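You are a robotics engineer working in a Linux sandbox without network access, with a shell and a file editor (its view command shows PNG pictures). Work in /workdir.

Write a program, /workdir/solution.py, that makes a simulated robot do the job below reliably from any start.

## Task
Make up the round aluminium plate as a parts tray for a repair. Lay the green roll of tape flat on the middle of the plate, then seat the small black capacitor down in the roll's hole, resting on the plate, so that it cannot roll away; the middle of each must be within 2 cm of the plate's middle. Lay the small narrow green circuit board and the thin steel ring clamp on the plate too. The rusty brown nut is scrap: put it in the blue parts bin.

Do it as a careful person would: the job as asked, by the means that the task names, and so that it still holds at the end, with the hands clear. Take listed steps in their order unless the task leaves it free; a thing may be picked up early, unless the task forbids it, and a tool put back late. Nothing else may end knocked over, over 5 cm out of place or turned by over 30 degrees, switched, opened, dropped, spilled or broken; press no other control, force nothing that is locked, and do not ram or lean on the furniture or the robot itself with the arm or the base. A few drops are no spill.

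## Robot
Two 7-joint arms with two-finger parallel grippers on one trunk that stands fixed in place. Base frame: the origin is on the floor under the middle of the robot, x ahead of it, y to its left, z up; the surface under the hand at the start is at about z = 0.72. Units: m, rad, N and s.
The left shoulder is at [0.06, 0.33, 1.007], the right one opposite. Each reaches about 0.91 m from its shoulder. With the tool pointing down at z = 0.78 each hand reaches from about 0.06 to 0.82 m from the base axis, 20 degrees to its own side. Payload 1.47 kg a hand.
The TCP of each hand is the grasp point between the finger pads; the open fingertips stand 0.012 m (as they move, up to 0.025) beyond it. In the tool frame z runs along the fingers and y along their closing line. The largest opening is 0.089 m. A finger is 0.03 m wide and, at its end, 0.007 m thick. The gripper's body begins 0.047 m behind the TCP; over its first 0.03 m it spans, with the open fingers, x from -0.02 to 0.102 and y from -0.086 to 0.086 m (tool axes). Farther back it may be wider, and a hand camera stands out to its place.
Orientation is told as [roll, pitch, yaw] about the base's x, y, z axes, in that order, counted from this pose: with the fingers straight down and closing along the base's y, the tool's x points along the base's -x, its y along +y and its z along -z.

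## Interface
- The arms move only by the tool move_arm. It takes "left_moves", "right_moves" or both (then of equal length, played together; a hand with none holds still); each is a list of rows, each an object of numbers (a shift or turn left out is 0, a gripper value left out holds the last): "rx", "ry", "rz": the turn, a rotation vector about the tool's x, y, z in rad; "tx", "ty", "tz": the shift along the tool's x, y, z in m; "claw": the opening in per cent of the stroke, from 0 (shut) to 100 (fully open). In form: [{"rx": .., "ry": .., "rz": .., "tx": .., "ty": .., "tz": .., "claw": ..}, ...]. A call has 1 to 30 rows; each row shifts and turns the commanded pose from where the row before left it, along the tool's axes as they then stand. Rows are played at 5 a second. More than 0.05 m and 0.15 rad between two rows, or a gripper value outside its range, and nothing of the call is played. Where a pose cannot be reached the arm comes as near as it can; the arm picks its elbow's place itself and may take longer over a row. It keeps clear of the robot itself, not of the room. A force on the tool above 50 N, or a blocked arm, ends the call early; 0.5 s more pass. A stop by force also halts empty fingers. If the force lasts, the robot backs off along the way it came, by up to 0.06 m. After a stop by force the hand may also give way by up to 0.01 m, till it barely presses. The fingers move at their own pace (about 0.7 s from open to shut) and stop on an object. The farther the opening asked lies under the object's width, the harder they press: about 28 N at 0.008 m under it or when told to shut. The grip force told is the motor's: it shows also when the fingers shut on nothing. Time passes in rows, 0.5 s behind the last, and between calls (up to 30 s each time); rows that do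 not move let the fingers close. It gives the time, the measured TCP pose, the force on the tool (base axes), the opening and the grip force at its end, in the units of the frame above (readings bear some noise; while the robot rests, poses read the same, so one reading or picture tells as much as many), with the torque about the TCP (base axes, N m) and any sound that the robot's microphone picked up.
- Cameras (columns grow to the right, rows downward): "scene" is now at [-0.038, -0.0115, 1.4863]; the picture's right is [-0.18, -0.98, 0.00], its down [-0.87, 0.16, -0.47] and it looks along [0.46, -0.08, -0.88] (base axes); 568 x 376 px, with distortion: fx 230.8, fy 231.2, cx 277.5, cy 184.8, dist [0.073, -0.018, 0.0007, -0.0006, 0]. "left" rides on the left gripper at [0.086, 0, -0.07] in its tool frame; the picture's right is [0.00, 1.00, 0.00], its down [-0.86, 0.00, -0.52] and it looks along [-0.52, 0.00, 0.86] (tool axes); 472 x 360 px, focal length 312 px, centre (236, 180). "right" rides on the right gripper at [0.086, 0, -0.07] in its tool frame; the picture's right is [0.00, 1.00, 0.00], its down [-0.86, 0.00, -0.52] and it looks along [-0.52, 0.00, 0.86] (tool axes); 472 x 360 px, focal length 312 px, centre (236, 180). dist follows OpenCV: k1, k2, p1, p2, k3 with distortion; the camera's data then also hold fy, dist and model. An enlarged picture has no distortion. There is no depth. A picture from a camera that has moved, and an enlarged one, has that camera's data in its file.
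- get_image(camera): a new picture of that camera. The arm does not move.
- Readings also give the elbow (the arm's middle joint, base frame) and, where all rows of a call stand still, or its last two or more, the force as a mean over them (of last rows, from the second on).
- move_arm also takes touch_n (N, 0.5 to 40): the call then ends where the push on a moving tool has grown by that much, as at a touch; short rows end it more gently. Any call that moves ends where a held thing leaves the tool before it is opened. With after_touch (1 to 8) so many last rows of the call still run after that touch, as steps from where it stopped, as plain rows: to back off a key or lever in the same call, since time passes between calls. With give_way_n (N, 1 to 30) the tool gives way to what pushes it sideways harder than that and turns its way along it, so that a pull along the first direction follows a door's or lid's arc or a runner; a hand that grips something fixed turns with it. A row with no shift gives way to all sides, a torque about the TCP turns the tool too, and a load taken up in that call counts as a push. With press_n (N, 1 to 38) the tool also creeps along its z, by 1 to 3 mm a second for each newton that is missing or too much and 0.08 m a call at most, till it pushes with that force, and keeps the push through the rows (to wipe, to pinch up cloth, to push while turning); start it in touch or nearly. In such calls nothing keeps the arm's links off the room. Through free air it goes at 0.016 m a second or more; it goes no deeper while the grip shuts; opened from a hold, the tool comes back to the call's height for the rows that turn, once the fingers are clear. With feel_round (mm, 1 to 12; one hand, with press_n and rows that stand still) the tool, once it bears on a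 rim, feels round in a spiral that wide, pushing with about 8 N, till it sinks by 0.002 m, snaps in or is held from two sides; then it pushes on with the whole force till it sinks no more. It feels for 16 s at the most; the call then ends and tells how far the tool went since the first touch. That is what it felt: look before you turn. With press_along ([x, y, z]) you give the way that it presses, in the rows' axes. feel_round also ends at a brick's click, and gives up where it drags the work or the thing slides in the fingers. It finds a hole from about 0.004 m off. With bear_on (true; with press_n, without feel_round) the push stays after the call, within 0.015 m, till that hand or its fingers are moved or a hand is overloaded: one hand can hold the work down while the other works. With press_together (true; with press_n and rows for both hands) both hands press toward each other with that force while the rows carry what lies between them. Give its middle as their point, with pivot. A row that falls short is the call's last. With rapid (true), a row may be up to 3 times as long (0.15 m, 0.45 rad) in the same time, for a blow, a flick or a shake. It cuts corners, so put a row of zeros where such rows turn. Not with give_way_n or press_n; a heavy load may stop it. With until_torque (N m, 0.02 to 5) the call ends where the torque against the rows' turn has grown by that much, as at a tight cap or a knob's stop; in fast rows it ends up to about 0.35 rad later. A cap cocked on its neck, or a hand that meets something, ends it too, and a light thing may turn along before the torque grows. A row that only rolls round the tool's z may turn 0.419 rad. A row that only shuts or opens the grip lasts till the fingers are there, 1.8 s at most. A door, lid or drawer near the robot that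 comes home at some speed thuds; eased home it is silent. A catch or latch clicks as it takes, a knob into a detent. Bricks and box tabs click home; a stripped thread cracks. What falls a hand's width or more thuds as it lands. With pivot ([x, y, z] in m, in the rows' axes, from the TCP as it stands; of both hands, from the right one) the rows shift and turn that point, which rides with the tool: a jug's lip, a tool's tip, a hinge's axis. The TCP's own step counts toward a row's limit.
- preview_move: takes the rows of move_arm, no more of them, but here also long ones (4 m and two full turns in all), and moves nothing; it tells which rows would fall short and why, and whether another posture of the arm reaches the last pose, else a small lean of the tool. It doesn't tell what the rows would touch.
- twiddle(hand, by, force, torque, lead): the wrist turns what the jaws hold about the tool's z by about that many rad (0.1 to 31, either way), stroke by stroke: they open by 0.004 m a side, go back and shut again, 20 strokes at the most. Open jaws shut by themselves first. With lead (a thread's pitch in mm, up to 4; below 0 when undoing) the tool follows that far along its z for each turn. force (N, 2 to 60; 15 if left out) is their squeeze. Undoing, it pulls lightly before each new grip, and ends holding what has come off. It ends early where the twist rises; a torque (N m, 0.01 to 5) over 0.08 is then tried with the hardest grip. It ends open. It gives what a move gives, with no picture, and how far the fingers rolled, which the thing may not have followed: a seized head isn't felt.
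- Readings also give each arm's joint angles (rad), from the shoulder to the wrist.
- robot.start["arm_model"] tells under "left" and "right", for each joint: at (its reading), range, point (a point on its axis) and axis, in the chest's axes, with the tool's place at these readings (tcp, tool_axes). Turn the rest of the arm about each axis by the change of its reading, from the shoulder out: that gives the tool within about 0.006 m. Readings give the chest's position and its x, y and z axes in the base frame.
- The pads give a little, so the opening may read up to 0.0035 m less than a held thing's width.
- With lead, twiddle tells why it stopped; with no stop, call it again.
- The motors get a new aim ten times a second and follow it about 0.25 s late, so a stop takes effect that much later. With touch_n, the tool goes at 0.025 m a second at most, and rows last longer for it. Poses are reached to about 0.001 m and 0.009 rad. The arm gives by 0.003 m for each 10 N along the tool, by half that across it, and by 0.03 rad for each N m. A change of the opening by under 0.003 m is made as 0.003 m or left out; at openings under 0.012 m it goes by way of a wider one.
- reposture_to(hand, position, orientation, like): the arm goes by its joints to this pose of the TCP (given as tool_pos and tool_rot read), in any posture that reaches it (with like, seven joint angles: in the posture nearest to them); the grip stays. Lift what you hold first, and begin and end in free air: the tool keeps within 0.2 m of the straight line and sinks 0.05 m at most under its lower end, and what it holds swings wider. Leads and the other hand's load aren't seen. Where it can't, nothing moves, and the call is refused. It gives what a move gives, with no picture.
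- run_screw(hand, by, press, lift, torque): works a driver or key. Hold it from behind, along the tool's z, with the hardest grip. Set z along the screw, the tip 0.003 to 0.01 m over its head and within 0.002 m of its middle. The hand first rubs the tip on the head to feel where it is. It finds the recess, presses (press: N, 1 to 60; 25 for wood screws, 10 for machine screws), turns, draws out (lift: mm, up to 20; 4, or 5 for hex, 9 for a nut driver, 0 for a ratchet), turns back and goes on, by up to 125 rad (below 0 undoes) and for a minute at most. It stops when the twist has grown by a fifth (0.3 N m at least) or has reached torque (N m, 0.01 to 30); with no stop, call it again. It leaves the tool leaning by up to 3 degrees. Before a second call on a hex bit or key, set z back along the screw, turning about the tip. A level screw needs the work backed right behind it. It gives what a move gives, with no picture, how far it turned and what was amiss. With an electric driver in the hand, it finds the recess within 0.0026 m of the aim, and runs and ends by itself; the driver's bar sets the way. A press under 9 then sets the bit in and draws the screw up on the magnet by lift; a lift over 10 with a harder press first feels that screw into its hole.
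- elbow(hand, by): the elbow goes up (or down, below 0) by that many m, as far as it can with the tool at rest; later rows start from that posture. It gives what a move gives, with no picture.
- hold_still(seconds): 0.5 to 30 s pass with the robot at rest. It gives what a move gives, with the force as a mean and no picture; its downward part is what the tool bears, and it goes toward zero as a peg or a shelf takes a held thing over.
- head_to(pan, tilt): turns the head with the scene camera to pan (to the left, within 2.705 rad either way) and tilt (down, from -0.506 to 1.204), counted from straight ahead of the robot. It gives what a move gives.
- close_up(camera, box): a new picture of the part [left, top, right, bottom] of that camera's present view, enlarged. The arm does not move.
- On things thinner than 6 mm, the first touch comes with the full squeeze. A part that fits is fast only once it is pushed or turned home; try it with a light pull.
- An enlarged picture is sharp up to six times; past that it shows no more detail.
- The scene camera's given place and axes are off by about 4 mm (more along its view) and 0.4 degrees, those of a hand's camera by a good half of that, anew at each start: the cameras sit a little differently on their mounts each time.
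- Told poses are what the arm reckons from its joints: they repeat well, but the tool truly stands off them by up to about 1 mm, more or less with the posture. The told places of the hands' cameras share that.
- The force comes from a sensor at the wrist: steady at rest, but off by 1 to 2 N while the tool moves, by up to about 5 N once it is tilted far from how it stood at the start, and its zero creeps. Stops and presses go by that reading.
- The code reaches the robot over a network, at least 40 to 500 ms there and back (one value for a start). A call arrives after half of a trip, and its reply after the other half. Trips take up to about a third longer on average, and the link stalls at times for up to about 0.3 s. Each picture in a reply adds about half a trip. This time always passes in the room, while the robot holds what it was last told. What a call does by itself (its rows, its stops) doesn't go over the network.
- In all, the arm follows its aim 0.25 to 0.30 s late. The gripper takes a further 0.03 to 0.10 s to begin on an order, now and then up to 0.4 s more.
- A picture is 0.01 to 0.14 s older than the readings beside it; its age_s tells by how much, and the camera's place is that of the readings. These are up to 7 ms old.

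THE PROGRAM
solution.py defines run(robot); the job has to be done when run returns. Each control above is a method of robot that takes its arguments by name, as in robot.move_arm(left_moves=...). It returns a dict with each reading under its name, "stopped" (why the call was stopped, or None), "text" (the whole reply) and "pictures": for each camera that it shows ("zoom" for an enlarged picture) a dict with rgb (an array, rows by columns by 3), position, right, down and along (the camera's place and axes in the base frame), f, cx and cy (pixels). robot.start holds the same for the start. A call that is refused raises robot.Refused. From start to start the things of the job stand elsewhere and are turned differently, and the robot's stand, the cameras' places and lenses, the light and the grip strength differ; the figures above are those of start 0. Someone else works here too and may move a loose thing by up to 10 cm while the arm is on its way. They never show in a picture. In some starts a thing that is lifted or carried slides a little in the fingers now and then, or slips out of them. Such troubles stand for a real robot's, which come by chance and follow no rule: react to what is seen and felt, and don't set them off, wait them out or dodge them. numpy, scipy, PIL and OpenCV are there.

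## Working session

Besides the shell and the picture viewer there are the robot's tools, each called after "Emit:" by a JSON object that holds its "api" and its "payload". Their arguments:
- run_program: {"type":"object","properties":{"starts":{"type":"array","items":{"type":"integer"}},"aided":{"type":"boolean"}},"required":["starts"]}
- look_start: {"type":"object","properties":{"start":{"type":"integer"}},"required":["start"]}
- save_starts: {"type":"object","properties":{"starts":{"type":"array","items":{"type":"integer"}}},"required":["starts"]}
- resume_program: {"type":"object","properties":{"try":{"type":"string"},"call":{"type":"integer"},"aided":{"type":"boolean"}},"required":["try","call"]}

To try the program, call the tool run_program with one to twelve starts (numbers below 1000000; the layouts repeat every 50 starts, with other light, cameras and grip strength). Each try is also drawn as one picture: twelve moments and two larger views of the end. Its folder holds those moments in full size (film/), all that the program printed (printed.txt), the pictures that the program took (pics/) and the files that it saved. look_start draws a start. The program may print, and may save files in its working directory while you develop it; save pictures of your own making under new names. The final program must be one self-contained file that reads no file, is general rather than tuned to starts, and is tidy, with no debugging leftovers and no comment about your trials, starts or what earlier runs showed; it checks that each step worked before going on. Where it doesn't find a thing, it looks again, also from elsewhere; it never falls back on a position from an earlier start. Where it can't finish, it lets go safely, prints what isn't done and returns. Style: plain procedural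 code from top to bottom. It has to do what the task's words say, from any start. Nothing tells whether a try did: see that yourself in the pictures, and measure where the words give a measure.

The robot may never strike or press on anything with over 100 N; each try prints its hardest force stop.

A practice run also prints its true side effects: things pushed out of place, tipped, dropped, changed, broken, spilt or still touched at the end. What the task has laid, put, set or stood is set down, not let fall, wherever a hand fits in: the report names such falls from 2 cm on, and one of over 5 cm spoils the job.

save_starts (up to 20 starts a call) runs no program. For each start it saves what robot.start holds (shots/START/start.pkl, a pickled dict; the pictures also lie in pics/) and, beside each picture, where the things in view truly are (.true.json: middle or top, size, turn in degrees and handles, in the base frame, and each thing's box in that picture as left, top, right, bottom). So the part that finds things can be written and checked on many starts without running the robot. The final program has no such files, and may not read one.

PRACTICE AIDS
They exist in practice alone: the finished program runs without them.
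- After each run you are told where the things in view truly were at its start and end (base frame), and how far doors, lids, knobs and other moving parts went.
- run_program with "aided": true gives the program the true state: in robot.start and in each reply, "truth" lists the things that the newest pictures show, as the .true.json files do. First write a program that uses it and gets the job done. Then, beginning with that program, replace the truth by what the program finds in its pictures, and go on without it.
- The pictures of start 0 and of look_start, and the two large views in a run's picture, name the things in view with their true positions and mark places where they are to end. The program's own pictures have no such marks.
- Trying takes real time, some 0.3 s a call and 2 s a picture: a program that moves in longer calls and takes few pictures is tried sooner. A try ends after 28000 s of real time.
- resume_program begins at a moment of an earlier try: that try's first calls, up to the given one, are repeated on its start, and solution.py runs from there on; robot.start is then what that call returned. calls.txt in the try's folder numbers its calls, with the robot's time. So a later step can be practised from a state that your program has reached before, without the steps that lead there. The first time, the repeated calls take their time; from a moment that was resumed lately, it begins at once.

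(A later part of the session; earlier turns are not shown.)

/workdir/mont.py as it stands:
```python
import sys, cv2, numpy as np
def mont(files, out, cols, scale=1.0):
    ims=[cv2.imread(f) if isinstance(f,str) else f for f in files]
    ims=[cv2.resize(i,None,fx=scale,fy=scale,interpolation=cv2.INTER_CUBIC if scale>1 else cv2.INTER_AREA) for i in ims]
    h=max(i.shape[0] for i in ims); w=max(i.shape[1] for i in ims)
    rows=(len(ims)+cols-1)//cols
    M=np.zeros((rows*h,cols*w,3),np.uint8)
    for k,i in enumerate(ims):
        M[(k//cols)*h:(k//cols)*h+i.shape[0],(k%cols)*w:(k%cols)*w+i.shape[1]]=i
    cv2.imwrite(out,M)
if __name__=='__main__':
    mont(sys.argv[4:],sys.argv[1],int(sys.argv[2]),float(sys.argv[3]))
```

Emit:
{"api": "run_program", "payload": {"starts": [0], "aided": true}}

```text
start 0: the program ran to its end; ended at 236 s after 128 calls; force stops 0; side effects: none; picture: runs/006_start0/film.png
truly, at the start (base frame, m): insulating tape middle [0.279, 0.39, 0.729], turned -156.0 degrees; aluminium plate middle [0.41, -0.02, 0.729], turned -90.0 degrees; small black capacitor middle [0.613, 0.186, 0.728], turned -14.0 degrees; green circuit board middle [0.491, 0.189, 0.723], turned -68.0 degrees; steel neck clamp middle [0.649, 0.029, 0.722], turned 67.0 degrees; rusty nut middle [0.476, 0.372, 0.726], turned -18.0 degrees; salvage bin middle [0.488, -0.319, 0.782], turned 177.0 degrees
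truly, at the end (base frame, m): insulating tape middle [0.411, -0.019, 0.731], turned -157.0 degrees; aluminium plate middle [0.41, -0.02, 0.729], turned -90.0 degrees; small black capacitor middle [0.415, -0.02, 0.73], turned -13.0 degrees; green circuit board middle [0.345, -0.046, 0.725], turned -68.0 degrees; steel neck clamp middle [0.469, 0.007, 0.724], turned 64.0 degrees; rusty nut middle [0.487, -0.354, 0.73], turned -153.0 degrees; salvage bin middle [0.488, -0.319, 0.783], turned 177.0 degrees
truly, parts that move: pliers handle turns from 0 (shut) to 32 (open) degrees: 0.1 at the start, 0.1 to 0.1 on the way, 0.1 at the end
ape 0.7219 expected 0.722 w 0.06
  placed tape {'xy': array([ 0.411, -0.019]), 'yaw': np.float64(-2.7401669256310974), 'z': 0.722, 'tilt': 0} err [1. 1.]
capacitor left yaw 1.33 lean 0.00 skew 0.00 cost 0.12 floor 0.7201333333333334 xyerr [0.6 0. ] [0.841, 0.798, -0.674, 1.773, 0.665, 0.81, -1.972]
  width 0.022 22.4 [0.1, 0.1, 0.1] tips at 0.7270
  lifted 0.022 {'xy': array([0.612, 0.186]), 'yaw': np.float64(-0.24434609527920614), 'z': 0.755, 'tilt': 0}
  set down capacitor 0.7338 expected 0.734 w 0.022
  placed capacitor {'xy': array([ 0.415, -0.02 ]), 'yaw': np.float64(-0.22689280275926285), 'z': 0.722, 'tilt': 0} err [ 4. -1.]
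board left yaw 1.95 lean 0.00 skew 0.00 cost 0.19 floor 0.7200266666666667 xyerr [ 0.7 -0.6] [1.143, 0.534, -0.792, 2.264, 0.698, 0.6, -1.368]
  width 0.02 21.6 [0.4, -0.1, 0.1] tips at 0.7212
  lifted 0.02 {'xy': array([0.491, 0.189]), 'yaw': np.float64(-1.1868238913561442), 'z': 0.754, 'tilt': 0}
  set down board 0.722 expected 0.722 w 0.02
  placed board {'xy': array([ 0.345, -0.046]), 'yaw': np.float64(-1.1868238913561442), 'z': 0.722, 'tilt': 0} err [-0.1  0.2]
clamp left yaw 0.47 lean 0.00 skew 0.00 cost 0.05 floor 0.72028 xyerr [-0.1  0.6] [0.777, 0.997, -0.461, 1.281, 0.468, 0.967, -2.431]
  width 0.032 24.5 [0.3, 0.0, 0.0] tips at 0.7203
  lifted 0.032 {'xy': array([0.649, 0.026]), 'yaw': np.float64(1.1344640137963142), 'z': 0.754, 'tilt': 1}
  set down clamp 0.7223 expected 0.722 w 0.032
  placed clamp {'xy': array([0.469, 0.007]), 'yaw': np.float64(1.117010721276371), 'z': 0.722, 'tilt': 0} err [ 0.2 -3. ]
nut left yaw 0.73 lean 0.00 skew 0.00 cost 0.02 floor 0.7203866666666667 xyerr [0.1 0.7] [0.63, 0.377, -0.675, 2.421, 0.534, 0.473, -2.901]
  width 0.0208 23.7 [0.2, 0.4, 0.1] tips at 0.7216
  lifted 0.0208 {'xy': array([0.476, 0.372]), 'yaw': np.float64(-0.3141592653589793), 'z': 0.754, 'tilt': 1}
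  set down nut 0.7205 expected 0.72 w 0.0208
  placed nut {'xy': array([0.39 , 0.201]), 'yaw': np.float64(-0.3141592653589793), 'z': 0.72, 'tilt': 0} err [0. 1.]
nut right yaw 0.73 lean 0.00 skew 0.00 cost 0.01 floor 0.7200133333333333 xyerr [0.4 0.6] [0.757, 0.843, 0.33, 1.511, -0.33, 0.843, -2.67]
  width 0.0208 27.6 [0.3, 0.7, 0.3] tips at 0.7210
  lifted 0.0208 {'xy': array([0.391, 0.201]), 'yaw': np.float64(-0.3141592653589793), 'z': 0.754, 'tilt': 0}
  set down nut 0.7239 expected 0.723 w 0.0208
  placed nut {'xy': array([ 0.487, -0.354]), 'yaw': np.float64(-2.670353755551324), 'z': 0.724, 'tilt': 0} err [ 0.8 -0. ]
```

Emit:
{"api": "run_program", "payload": {"starts": [19,16,31,33,9,12], "aided": true}}

```text
start 19: the program ran to its end; ended at 184 s after 128 calls; force stops 0; side effects: none; picture: runs/007_start19/film.png
truly, at the start (base frame, m): insulating tape middle [0.575, 0.23, 0.729], turned 17.0 degrees; aluminium plate middle [0.51, -0.02, 0.729], turned -90.0 degrees; small black capacitor middle [0.335, 0.355, 0.728], turned -112.0 degrees; green circuit board middle [0.82, 0.052, 0.723], turned -158.0 degrees; steel neck clamp middle [0.652, 0.19, 0.722], turned 5.0 degrees; rusty nut middle [0.499, 0.339, 0.726], turned 11.0 degrees; salvage bin middle [0.526, -0.33, 0.782], turned -35.0 degrees
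truly, at the end (base frame, m): insulating tape middle [0.511, -0.02, 0.731], turned 17.0 degrees; aluminium plate middle [0.51, -0.02, 0.729], turned -90.0 degrees; small black capacitor middle [0.511, -0.018, 0.73], turned -112.0 degrees; green circuit board middle [0.531, -0.086, 0.725], turned -159.0 degrees; steel neck clamp middle [0.446, -0.031, 0.724], turned 10.0 degrees; rusty nut middle [0.506, -0.36, 0.73], turned -125.0 degrees; salvage bin middle [0.526, -0.33, 0.783], turned -35.0 degrees
truly, parts that move: pliers handle turns from 0 (shut) to 32 (open) degrees: 0.1 at the start, 0.1 to 0.1 on the way, 0.1 at the end
5
  placed tape {'xy': array([ 0.51 , -0.019]), 'yaw': np.float64(0.29670597283903605), 'z': 0.722, 'tilt': 0} err [0. 1.]
capacitor left yaw 2.76 lean 0.00 skew 0.00 cost 0.23 floor 0.7208133333333333 xyerr [0.3 0. ] [0.438, -0.063, -0.565, 2.932, -0.122, 0.264, -0.389]
  width 0.0219 23.3 [-0.7, 0.5, 0.3] tips at 0.7270
  lifted 0.0219 {'xy': array([0.335, 0.355]), 'yaw': np.float64(-1.9547687622336491), 'z': 0.755, 'tilt': 0}
  set down capacitor 0.7354 expected 0.734 w 0.0219
  placed capacitor {'xy': array([ 0.511, -0.018]), 'yaw': np.float64(-1.9547687622336491), 'z': 0.722, 'tilt': 0} err [1. 1.]
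board left yaw 3.44 lean 0.65 skew 0.09 cost 1.81 floor 0.7207810002722419 xyerr [ 0.1 -0.6] [0.675, 1.328, -0.529, 0.89, -0.005, 0.534, 0.946]
  width 0.0204 23.7 [-0.4, 0.8, 1.0] tips at 0.7218
  lifted 0.0204 {'xy': array([0.819, 0.053]), 'yaw': np.float64(-2.7576202181510405), 'z': 0.755, 'tilt': 0}
  set down board 0.7222 expected 0.722 w 0.0204
  placed board {'xy': array([ 0.531, -0.086]), 'yaw': np.float64(-2.775073510670984), 'z': 0.722, 'tilt': 0} err [0.5 0.9]
clamp left yaw 0.17 lean 0.00 skew 0.00 cost 0.00 floor 0.721293076923077 xyerr [-0.3 -0.6] [-0.178, 0.834, 0.504, 1.602, -0.494, 0.836, -2.449]
  width 0.0309 27.5 [-0.4, 0.6, 0.7] tips at 0.7213
  lifted 0.0309 {'xy': array([0.651, 0.19 ]), 'yaw': np.float64(0.17453292519943295), 'z': 0.755, 'tilt': 0}
  set down clamp 0.7232 expected 0.722 w 0.0309
  placed clamp {'xy': array([ 0.446, -0.031]), 'yaw': np.float64(0.17453292519943295), 'z': 0.722, 'tilt': 0} err [1.  0.5]
nut left yaw 0.19 lean 0.00 skew 0.00 cost 0.02 floor 0.7209533333333333 xyerr [0.5 0. ] [-0.478, 0.37, 0.429, 2.346, -0.33, 0.483, -2.73]
  width 0.0207 23.8 [-0.8, 0.6, 0.5] tips at 0.7219
  lifted 0.0207 {'xy': array([0.499, 0.339]), 'yaw': np.float64(0.19198621771937624), 'z': 0.755, 'tilt': 0}
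  set down nut 0.7211 expected 0.72 w 0.0207
  placed nut {'xy': array([0.49 , 0.202]), 'yaw': np.float64(0.19198621771937624), 'z': 0.72, 'tilt': 0} err [0. 2.]
nut right yaw 0.19 lean 0.00 skew 0.00 cost 0.03 floor 0.7217133333333333 xyerr [-0.5 -0.5] [0.768, 1.033, 0.206, 1.126, -0.211, 0.998, -2.342]
  width 0.0207 27.3 [0.1, 0.1, 0.1] tips at 0.7228
  lifted 0.0207 {'xy': array([0.49 , 0.201]), 'yaw': np.float64(0.19198621771937624), 'z': 0.755, 'tilt': 1}
  set down nut 0.7249 expected 0.723 w 0.0207
  placed nut {'xy': array([ 0.506, -0.36 ]), 'yaw': np.float64(-2.181661564992912), 'z': 0.724, 'tilt': 0} err [ 0.1 -1.3]

start 16: the program ran to its end; ended at 242 s after 160 calls; force stops 0; side effects: none; picture: runs/007_start16/film.png
truly, at the start (base frame, m): insulating tape middle [0.312, 0.34, 0.729], turned 130.0 degrees; aluminium plate middle [0.396, -0.011, 0.729], turned -3.0 degrees; small black capacitor middle [0.645, 0.123, 0.728], turned -10.0 degrees; green circuit board middle [0.791, 0.026, 0.723], turned 110.0 degrees; steel neck clamp middle [0.466, 0.235, 0.722], turned -37.0 degrees; rusty nut middle [0.456, 0.431, 0.726], turned -119.0 degrees; salvage bin middle [0.418, -0.334, 0.782], turned 22.0 degrees
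truly, at the end (base frame, m): insulating tape middle [0.396, -0.011, 0.731], turned 130.0 degrees; aluminium plate middle [0.396, -0.011, 0.729], turned -3.0 degrees; small black capacitor middle [0.391, -0.01, 0.73], turned -10.0 degrees; green circuit board middle [0.354, -0.067, 0.725], turned 144.0 degrees; steel neck clamp middle [0.461, -0.006, 0.724], turned -33.0 degrees; rusty nut middle [0.433, -0.367, 0.73], turned 112.0 degrees; salvage bin middle [0.418, -0.334, 0.783], turned 22.0 degrees
truly, parts that move: pliers handle turns from 0 (shut) to 32 (open) degrees: 0.1 at the start, 0.1 to 0.1 on the way, 0.1 at the end
5] 2.5 0.4 got [0.7882 0.0203 0.8029] 2.5 0.398 None [3.063, -1.6, -1.525, 0.824, -1.669, 1.189, 0.108]
board left yaw 2.50 lean 0.40 skew 0.09 cost 1.22 floor None xyerr [-0.4  1.7] [3.058, -1.651, -1.55, 0.826, -1.684, 1.131, 0.108]
   MOVE left [0.788 0.02  0.775] 2.5 0.4 got [0.7879 0.0207 0.7966] 2.5 0.398 None [3.061, -1.606, -1.539, 0.826, -1.662, 1.176, 0.108]
board left yaw 2.50 lean 0.40 skew 0.09 cost 1.22 floor None xyerr [0.  1.5] [3.058, -1.637, -1.553, 0.826, -1.672, 1.136, 0.108]
board left yaw 2.50 lean 0.40 skew 0.09 cost 1.22 floor 0.7193988709189263 xyerr [-1.5  2.3] [3.056, -1.698, -1.522, 0.827, -1.745, 1.117, 0.119]
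  width 0.0204 24.4 [0.8, -0.3, 0.1] tips at 0.7196
  lifted 0.0204 {'xy': array([0.789, 0.02 ]), 'yaw': np.float64(2.530727415391778), 'z': 0.754, 'tilt': 0}
  set down board 0.7221 expected 0.722 w 0.02
  placed board {'xy': array([ 0.354, -0.067]), 'yaw': np.float64(2.5132741228718345), 'z': 0.722, 'tilt': 0} err [ 0.1 -0.1]
clamp left yaw 0.05 lean 0.00 skew 0.00 cost 0.01 floor 0.7199276923076924 xyerr [0.3 0. ] [1.957, -1.674, -1.583, 2.316, -1.653, 1.634, -1.957]
  width 0.0324 26.1 [0.2, -0.1, 0.2] tips at 0.7201
  lifted 0.0324 {'xy': array([0.465, 0.237]), 'yaw': np.float64(-0.5585053606381855), 'z': 0.755, 'tilt': 0}
  set down clamp 0.7219 expected 0.722 w 0.0324
  placed clamp {'xy': array([ 0.461, -0.006]), 'yaw': np.float64(-0.5759586531581288), 'z': 0.722, 'tilt': 0} err [-0.9  1.5]
nut left yaw 1.06 lean 0.00 skew 0.00 cost 0.04 floor 0.7198933333333333 xyerr [ 0.3 -0.1] [1.454, -1.674, -1.585, 2.347, -1.653, 1.634, -1.417]
  width 0.0208 23.0 [0.4, 0.1, -0.1] tips at 0.7212
  lifted 0.0208 {'xy': array([0.456, 0.431]), 'yaw': np.float64(-2.076941809873252), 'z': 0.755, 'tilt': 0}
  set down nut 0.7199 expected 0.72 w 0.0208
  placed nut {'xy': array([0.377, 0.209]), 'yaw': np.float64(-2.076941809873252), 'z': 0.72, 'tilt': 0} err [1. 0.]
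   !! moved nut [0.377 0.209] [0.302 0.19 ] low nut tcp [0.3199 0.4196 1.1395] [0.3776 0.209  0.7717]
nut right yaw 1.05 lean 0.00 skew 0.00 cost 0.03 floor 0.7200399999999999 xyerr [-0.2  0.6] [0.859, 0.686, 0.309, 1.787, -0.293, 0.714, -2.866]
  width 0.0208 27.6 [-0.1, -0.2, 0.3] tips at 0.7213
  lifted 0.0208 {'xy': array([0.302, 0.19 ]), 'yaw': np.float64(-2.0943951023931953), 'z': 0.755, 'tilt': 0}
  set down nut 0.7241 expected 0.723 w 0.0208
  placed nut {'xy': array([ 0.433, -0.367]), 'yaw': np.float64(1.9547687622336491), 'z': 0.724, 'tilt': 0} err [ 1.9 -0.5]

start 31: the program crashed; ended at 77 s after 65 calls; force stops 0; side effects: none; picture: runs/007_start31/film.png
truly, at the start (base frame, m): insulating tape middle [0.468, 0.226, 0.729], turned -2.0 degrees; aluminium plate middle [0.46, -0.02, 0.729], turned -90.0 degrees; small black capacitor middle [0.521, 0.388, 0.728], turned 62.0 degrees; green circuit board middle [0.649, 0.099, 0.723], turned -101.0 degrees; steel neck clamp middle [0.816, 0.127, 0.722], turned -83.0 degrees; rusty nut middle [0.594, 0.48, 0.726], turned 79.0 degrees; salvage bin middle [0.376, -0.325, 0.782], turned -149.0 degrees
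truly, at the end (base frame, m): insulating tape middle [0.461, -0.02, 0.731], turned -3.0 degrees; aluminium plate middle [0.46, -0.02, 0.729], turned -90.0 degrees; small black capacitor middle [0.462, -0.019, 0.73], turned 61.0 degrees; green circuit board middle [0.392, -0.007, 0.725], turned -101.0 degrees; steel neck clamp middle [0.816, 0.127, 0.722], turned -83.0 degrees; rusty nut middle [0.594, 0.48, 0.726], turned 79.0 degrees; salvage bin middle [0.376, -0.325, 0.782], turned -149.0 degrees
truly, parts that move: pliers handle turns from 0 (shut) to 32 (open) degrees: 0.1 at the start, 0.1 to 0.1 on the way, 0.1 at the end
tape left yaw 0.14 lean 0.00 skew 0.00 cost 0.00 floor 0.7205 xyerr [0.5 0.1] [0.59, 0.342, -0.307, 2.419, 0.253, 0.407, -2.932]
  width 0.0608 27.5 [-0.1, -0.1, 0.1] tips at 0.7231
  lifted 0.0608 {'xy': array([0.468, 0.226]), 'yaw': np.float64(-0.05235987755982989), 'z': 0.755, 'tilt': 0}
  set down tape 0.7227 expected 0.722 w 0.0608
  placed tape {'xy': array([ 0.461, -0.019]), 'yaw': np.float64(-0.05235987755982989), 'z': 0.722, 'tilt': 0} err [1. 1.]
capacitor left yaw 2.65 lean 0.00 skew 0.00 cost 0.21 floor 0.7203 xyerr [ 0.  -0.1] [0.513, 0.483, -0.613, 2.239, 0.525, 0.56, -0.983]
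  width 0.0218 22.4 [0.0, 0.0, 0.1] tips at 0.7273
  lifted 0.0218 {'xy': array([0.521, 0.388]), 'yaw': np.float64(1.0821041362364843), 'z': 0.755, 'tilt': 0}
  set down capacitor 0.734 expected 0.734 w 0.0218
  placed capacitor {'xy': array([ 0.462, -0.019]), 'yaw': np.float64(1.064650843716541), 'z': 0.722, 'tilt': 0} err [1. 0.]
board left yaw 1.38 lean 0.00 skew 0.00 cost 0.14 floor 0.7203933333333333 xyerr [-0.4 -0.2] [0.586, 0.85, -0.276, 1.484, 0.276, 0.841, -1.546]
  width 0.0199 22.9 [0.0, 0.0, 0.3] tips at 0.7217
  lifted 0.0199 {'xy': array([0.649, 0.099]), 'yaw': np.float64(-1.7627825445142729), 'z': 0.755, 'tilt': 0}
  set down board 0.7223 expected 0.722 w 0.0199
  placed board {'xy': array([ 0.392, -0.007]), 'yaw': np.float64(-1.7627825445142729), 'z': 0.722, 'tilt': 0} err [ 0.7 -0.4]
Traceback (most recent call last):
  File "solution.py", line 299, in run
    try: job(robot)
         ~~~^^^^^^^
  File "solution.py", line 261, in job
    hold=pick(robot,name,['left','right'] if name!='nut' or np.linalg.norm(known['nut']['xy']-SHOULDER['right'][:2])>0.69 else ['right'])
  File "solution.py", line 204, in pick
    cost,hand,p,yaw,lean,skew=plan(name,hands)
    ^^^^^^^^^^^^^^^^^^^^^^^^^
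TypeError: cannot unpack non-iterable NoneType object

start 33: the program ran to its end; ended at 187 s after 153 calls; force stops 0; side effects: none; picture: runs/007_start33/film.png
truly, at the start (base frame, m): insulating tape middle [0.546, 0.311, 0.729], turned -102.0 degrees; aluminium plate middle [0.46, 0.03, 0.729], turned -90.0 degrees; small black capacitor middle [0.472, 0.454, 0.728], turned 12.0 degrees; green circuit board middle [0.808, 0.056, 0.723], turned -98.0 degrees; steel neck clamp middle [0.748, 0.197, 0.722], turned -51.0 degrees; rusty nut middle [0.497, 0.214, 0.726], turned 162.0 degrees; salvage bin middle [0.517, -0.304, 0.782], turned -162.0 degrees
truly, at the end (base frame, m): insulating tape middle [0.461, 0.03, 0.731], turned -102.0 degrees; aluminium plate middle [0.46, 0.03, 0.729], turned -90.0 degrees; small black capacitor middle [0.461, 0.03, 0.73], turned 11.0 degrees; green circuit board middle [0.488, -0.035, 0.725], turned -152.0 degrees; steel neck clamp middle [0.395, 0.044, 0.724], turned -51.0 degrees; rusty nut middle [0.44, 0.25, 0.726], turned 160.0 degrees; salvage bin middle [0.517, -0.304, 0.782], turned -162.0 degrees
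truly, parts that move: pliers handle turns from 0 (shut) to 32 (open) degrees: 0.1 at the start, 0.1 to 0.1 on the way, 0.1 at the end
3.64 floor 0.7204900601835016 xyerr [-0.2 -0.9] [0.775, 1.419, -0.789, 0.834, 0.389, 0.675, 0.859]
  width 0.0209 24.2 [0.9, 0.2, -0.4] tips at 0.7216
  lifted 0.0209 {'xy': array([0.809, 0.058]), 'yaw': np.float64(-2.652900463031381), 'z': 0.755, 'tilt': 2}
  set down board 0.7224 expected 0.722 w 0.0209
  placed board {'xy': array([ 0.488, -0.035]), 'yaw': np.float64(-2.652900463031381), 'z': 0.722, 'tilt': 0} err [ 1.8 -0.1]
clamp left yaw -0.19 lean 0.00 skew 0.00 cost 0.04 floor 0.7200276923076924 xyerr [-0.4 -0.5] [0.077, 1.136, 0.227, 0.944, -0.234, 1.084, -3.049]
  width 0.0323 26.3 [-0.2, 0.2, -0.6] tips at 0.7205
  lifted 0.0323 {'xy': array([0.749, 0.199]), 'yaw': np.float64(-0.9075712110370514), 'z': 0.754, 'tilt': 0}
  set down clamp 0.722 expected 0.722 w 0.0323
  placed clamp {'xy': array([0.395, 0.044]), 'yaw': np.float64(-0.8901179185171081), 'z': 0.722, 'tilt': 0} err [-0.2  1.4]
nut left yaw -0.31 lean 0.00 skew 0.00 cost 0.05 floor 0.71976 xyerr [ 0.7 -0.8] [-0.339, 0.442, 0.569, 2.285, -0.473, 0.532, -2.855]
  width 0.0209 23.9 [0.0, 0.3, -0.6] tips at 0.7210
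  lifted 0.0209 {'xy': array([0.498, 0.214]), 'yaw': np.float64(2.827433388230814), 'z': 0.755, 'tilt': 0}
  set down nut 0.7197 expected 0.72 w 0.0209
  placed nut {'xy': array([0.44, 0.25]), 'yaw': np.float64(2.827433388230814), 'z': 0.72, 'tilt': 0} err [0. 0.]
   !! moved nut [0.44 0.25] [0.451 0.326] low nut tcp [0.4406 0.2493 0.7716] [ 0.5164 -0.3043  1.0797]
   !! moved nut [0.451 0.326] [0.452 0.332] hover full nut tcp [0.4516 0.3252 0.8366] [ 0.5165 -0.3042  1.0796]
nut left yaw 0.70 lean 0.00 skew 0.00 cost 0.03 floor 0.7199866666666667 xyerr [0.8 0.7] [-1.011, 0.408, 0.913, 2.491, -0.71, 0.497, -1.936]
  width 0.0209 23.4 [-0.1, -0.1, -0.4] tips at 0.7204
  lifted 0.0209 {'xy': array([0.451, 0.332]), 'yaw': np.float64(2.792526803190927), 'z': 0.755, 'tilt': 0}
  set down nut 0.7201 expected 0.72 w 0.0209
  placed nut {'xy': array([0.439, 0.251]), 'yaw': np.float64(2.792526803190927), 'z': 0.72, 'tilt': 0} err [-1.  1.]
nut left yaw 0.70 lean 0.00 skew 0.00 cost 0.05 floor 0.7200133333333333 xyerr [0.1 0. ] [-0.785, 0.382, 0.902, 2.513, -0.691, 0.482, -1.73]
  width 0.0209 27.3 [-0.3, 0.1, -0.5] tips at 0.7209
  lifted 0.0209 {'xy': array([0.439, 0.251]), 'yaw': np.float64(2.792526803190927), 'z': 0.755, 'tilt': 0}
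  set down nut 0.7201 expected 0.72 w 0.0209
  placed nut {'xy': array([0.44, 0.25]), 'yaw': np.float64(2.792526803190927), 'z': 0.72, 'tilt': 0} err [0. 0.]

start 9: the program ran to its end; ended at 170 s after 128 calls; force stops 0; side effects: none; picture: runs/007_start9/film.png
truly, at the start (base frame, m): insulating tape middle [0.498, 0.194, 0.729], turned 88.0 degrees; aluminium plate middle [0.378, -0.009, 0.729], turned -177.0 degrees; small black capacitor middle [0.527, 0.286, 0.728], turned 170.0 degrees; green circuit board middle [0.487, 0.303, 0.723], turned 83.0 degrees; steel neck clamp middle [0.732, 0.135, 0.722], turned -5.0 degrees; rusty nut middle [0.273, 0.388, 0.726], turned -84.0 degrees; salvage bin middle [0.475, -0.325, 0.782], turned 98.0 degrees
truly, at the end (base frame, m): insulating tape middle [0.377, -0.009, 0.731], turned 89.0 degrees; aluminium plate middle [0.378, -0.009, 0.729], turned -177.0 degrees; small black capacitor middle [0.376, -0.008, 0.73], turned 170.0 degrees; green circuit board middle [0.309, -0.001, 0.725], turned 83.0 degrees; steel neck clamp middle [0.443, -0.003, 0.724], turned -5.0 degrees; rusty nut middle [0.511, -0.322, 0.73], turned -113.0 degrees; salvage bin middle [0.475, -0.325, 0.783], turned 98.0 degrees
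truly, parts that move: pliers handle turns from 0 (shut) to 32 (open) degrees: 0.1 at the start, 0.1 to 0.1 on the way, 0.1 at the end
0612
  placed tape {'xy': array([ 0.377, -0.009]), 'yaw': np.float64(1.5533430342749532), 'z': 0.722, 'tilt': 0} err [-1.  0.]
capacitor left yaw 1.40 lean 0.00 skew 0.00 cost 0.76 floor 0.7200333333333334 xyerr [0.2 0.3] [0.599, 0.459, -0.487, 2.229, 0.426, 0.541, -1.963]
  width 0.022 22.8 [0.4, 0.1, -0.2] tips at 0.7263
  lifted 0.022 {'xy': array([0.527, 0.285]), 'yaw': np.float64(2.9670597283903604), 'z': 0.755, 'tilt': 0}
  set down capacitor 0.7343 expected 0.734 w 0.022
  placed capacitor {'xy': array([ 0.376, -0.008]), 'yaw': np.float64(2.9670597283903604), 'z': 0.722, 'tilt': 1} err [-1.  1.]
board left yaw 1.45 lean 0.00 skew 0.00 cost 0.11 floor 0.7200666666666667 xyerr [-0.2 -0.7] [0.705, 0.382, -0.595, 2.382, 0.461, 0.487, -1.953]
  width 0.0202 23.5 [0.5, 0.0, 0.0] tips at 0.7214
  lifted 0.0202 {'xy': array([0.487, 0.303]), 'yaw': np.float64(1.4660765716752369), 'z': 0.754, 'tilt': 1}
  set down board 0.722 expected 0.722 w 0.0202
  placed board {'xy': array([ 0.309, -0.001]), 'yaw': np.float64(1.4486232791552935), 'z': 0.722, 'tilt': 0} err [ 0.5 -0.5]
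clamp left yaw 0.09 lean 0.00 skew 0.00 cost 0.00 floor 0.7200453846153847 xyerr [-0.5 -0.4] [0.443, 1.14, -0.316, 0.956, 0.323, 1.087, -2.896]
  width 0.0324 27.0 [0.5, 0.3, 0.1] tips at 0.7203
  lifted 0.0324 {'xy': array([0.732, 0.136]), 'yaw': np.float64(-0.08726646259971647), 'z': 0.755, 'tilt': 0}
  set down clamp 0.722 expected 0.722 w 0.0324
  placed clamp {'xy': array([ 0.443, -0.003]), 'yaw': np.float64(-0.08726646259971647), 'z': 0.722, 'tilt': 0} err [-0.7  0.2]
nut left yaw 0.63 lean 0.00 skew 0.00 cost 0.00 floor 0.7199599999999999 xyerr [0.  0.5] [0.374, -0.283, -0.906, 3.075, -0.73, 0.332, -2.323]
  width 0.0209 23.8 [0.3, -0.2, 0.4] tips at 0.7210
  lifted 0.0209 {'xy': array([0.273, 0.388]), 'yaw': np.float64(-1.4660765716752369), 'z': 0.755, 'tilt': 1}
  set down nut 0.7202 expected 0.72 w 0.0209
  placed nut {'xy': array([0.358, 0.211]), 'yaw': np.float64(-1.4660765716752369), 'z': 0.72, 'tilt': 0} err [0. 0.]
nut right yaw 0.63 lean 0.00 skew 0.00 cost 0.00 floor 0.7208066666666666 xyerr [-0.5  0.3] [0.75, 0.833, 0.4, 1.555, -0.4, 0.836, -2.468]
  width 0.0209 22.6 [0.4, -0.3, 0.3] tips at 0.7220
  lifted 0.0209 {'xy': array([0.358, 0.211]), 'yaw': np.float64(-1.4660765716752369), 'z': 0.754, 'tilt': 0}
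  set down nut 0.7231 expected 0.723 w 0.0209
  placed nut {'xy': array([ 0.511, -0.322]), 'yaw': np.float64(-1.9722220547535925), 'z': 0.724, 'tilt': 0} err [ 1.3 -1.9]

start 12: the program ran to its end; ended at 178 s after 130 calls; force stops 0; side effects: none; picture: runs/007_start12/film.png
truly, at the start (base frame, m): insulating tape middle [0.334, 0.237, 0.729], turned -125.0 degrees; aluminium plate middle [0.41, -0.02, 0.729], turned -90.0 degrees; small black capacitor middle [0.585, 0.018, 0.728], turned 86.0 degrees; green circuit board middle [0.741, 0.11, 0.723], turned -145.0 degrees; steel neck clamp middle [0.464, 0.217, 0.722], turned 129.0 degrees; rusty nut middle [0.493, 0.283, 0.726], turned 31.0 degrees; salvage bin middle [0.323, -0.364, 0.782], turned -77.0 degrees
truly, at the end (base frame, m): insulating tape middle [0.41, -0.02, 0.731], turned -126.0 degrees; aluminium plate middle [0.41, -0.02, 0.729], turned -90.0 degrees; small black capacitor middle [0.411, -0.019, 0.73], turned 85.0 degrees; green circuit board middle [0.45, -0.078, 0.725], turned -145.0 degrees; steel neck clamp middle [0.345, -0.009, 0.724], turned 132.0 degrees; rusty nut middle [0.289, -0.372, 0.73], turned -167.0 degrees; salvage bin middle [0.323, -0.364, 0.783], turned -77.0 degrees
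truly, parts that move: pliers handle turns from 0 (shut) to 32 (open) degrees: 0.1 at the start, 0.1 to 0.1 on the way, 0.1 at the end
0.722 w 0.0608
  placed tape {'xy': array([ 0.41 , -0.019]), 'yaw': np.float64(-2.199114857512855), 'z': 0.722, 'tilt': 0} err [0. 1.]
capacitor left yaw -0.07 lean 0.00 skew 0.00 cost 0.01 floor 0.7200333333333334 xyerr [-0.5  0.5] [2.957, -1.093, -2.147, 1.548, -1.009, 1.075, -2.138]
  width 0.0221 21.9 [0.1, -0.2, 0.3] tips at 0.7265
  lifted 0.0221 {'xy': array([0.585, 0.018]), 'yaw': np.float64(1.5009831567151235), 'z': 0.755, 'tilt': 1}
  set down capacitor 0.7342 expected 0.734 w 0.0221
  placed capacitor {'xy': array([ 0.411, -0.019]), 'yaw': np.float64(1.4835298641951802), 'z': 0.722, 'tilt': 2} err [1. 0.]
board left yaw 3.75 lean 0.10 skew 0.00 cost 0.57 floor 0.7196988628400508 xyerr [-0.6  0.7] [3.035, -1.408, -1.991, 0.892, -1.271, 1.332, 1.34]
  width 0.02 23.6 [0.0, -0.5, 0.9] tips at 0.7206
  lifted 0.02 {'xy': array([0.741, 0.11 ]), 'yaw': np.float64(-2.530727415391778), 'z': 0.755, 'tilt': 0}
  set down board 0.7221 expected 0.722 w 0.02
  placed board {'xy': array([ 0.45 , -0.078]), 'yaw': np.float64(-2.530727415391778), 'z': 0.722, 'tilt': 0} err [-0.2 -0.7]
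clamp left yaw -0.19 lean 0.00 skew 0.00 cost 0.03 floor 0.7203884615384615 xyerr [ 0.  -0.2] [2.007, -1.531, -1.63, 2.311, -1.583, 1.497, -2.157]
  width 0.032 26.2 [0.2, -0.4, 1.2] tips at 0.7204
  lifted 0.032 {'xy': array([0.463, 0.215]), 'yaw': np.float64(2.303834612632515), 'z': 0.755, 'tilt': 0}
  set down clamp 0.7225 expected 0.722 w 0.032
  placed clamp {'xy': array([ 0.345, -0.009]), 'yaw': np.float64(2.303834612632515), 'z': 0.722, 'tilt': 0} err [-0.2 -1.6]
nut left yaw 0.54 lean 0.00 skew 0.00 cost 0.02 floor 0.7205066666666666 xyerr [0.2 0.4] [1.885, -1.552, -1.62, 2.251, -1.587, 1.518, -1.613]
  width 0.0208 22.0 [-0.1, -0.2, 0.6] tips at 0.7214
  lifted 0.0208 {'xy': array([0.493, 0.283]), 'yaw': np.float64(0.5410520681182421), 'z': 0.755, 'tilt': 1}
  set down nut 0.7205 expected 0.72 w 0.0208
  placed nut {'xy': array([0.39, 0.2 ]), 'yaw': np.float64(0.5410520681182421), 'z': 0.72, 'tilt': 0} err [0. 0.]
nut right yaw 0.54 lean 0.00 skew 0.00 cost 0.01 floor 0.7201866666666668 xyerr [0.2 0. ] [1.211, 0.826, -0.25, 1.52, 0.25, 0.831, -2.815]
  width 0.0208 22.7 [-0.2, 0.1, 0.2] tips at 0.7208
  lifted 0.0208 {'xy': array([0.39 , 0.199]), 'yaw': np.float64(0.5410520681182421), 'z': 0.755, 'tilt': 0}
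  set down nut 0.7247 expected 0.723 w 0.0208
  placed nut {'xy': array([ 0.289, -0.372]), 'yaw': np.float64(-2.91469985083053), 'z': 0.724, 'tilt': 0} err [ 0.1 -0.1]
```

```bash
cd /workdir
cat > dev/ds.py <<'E'
import pickle, glob, numpy as np, cv2, sys
sys.path.insert(0,'/workdir')
from mont import mont
def load(run): return pickle.load(open(run+'/data.pkl','rb'))
def show(run,tags,out,cols=5,scale=0.8):
    ims=[]
    for d in load(run):
        if any(d['tag'].startswith(t) for t in tags):
            im=np.ascontiguousarray(d['pic']['rgb'][...,::-1]); cv2.putText(im,d['tag'],(5,20),0,0.6,(0,255,255),2); ims.append(im)
    mont(ims,out,cols,scale)
if __name__=='__main__': show(sys.argv[1],sys.argv[2].split(','),'/workdir/v/a.png')
E
python3 dev/ds.py runs/007_start33 "hover tape,hover cap,hover board,hover clamp,low tape,low cap,low board,low clamp,held tape,held cap,held board,held clamp,over cap,down,placed cap,placed cl,plate h,bin h"
```

```text
(no output)
```

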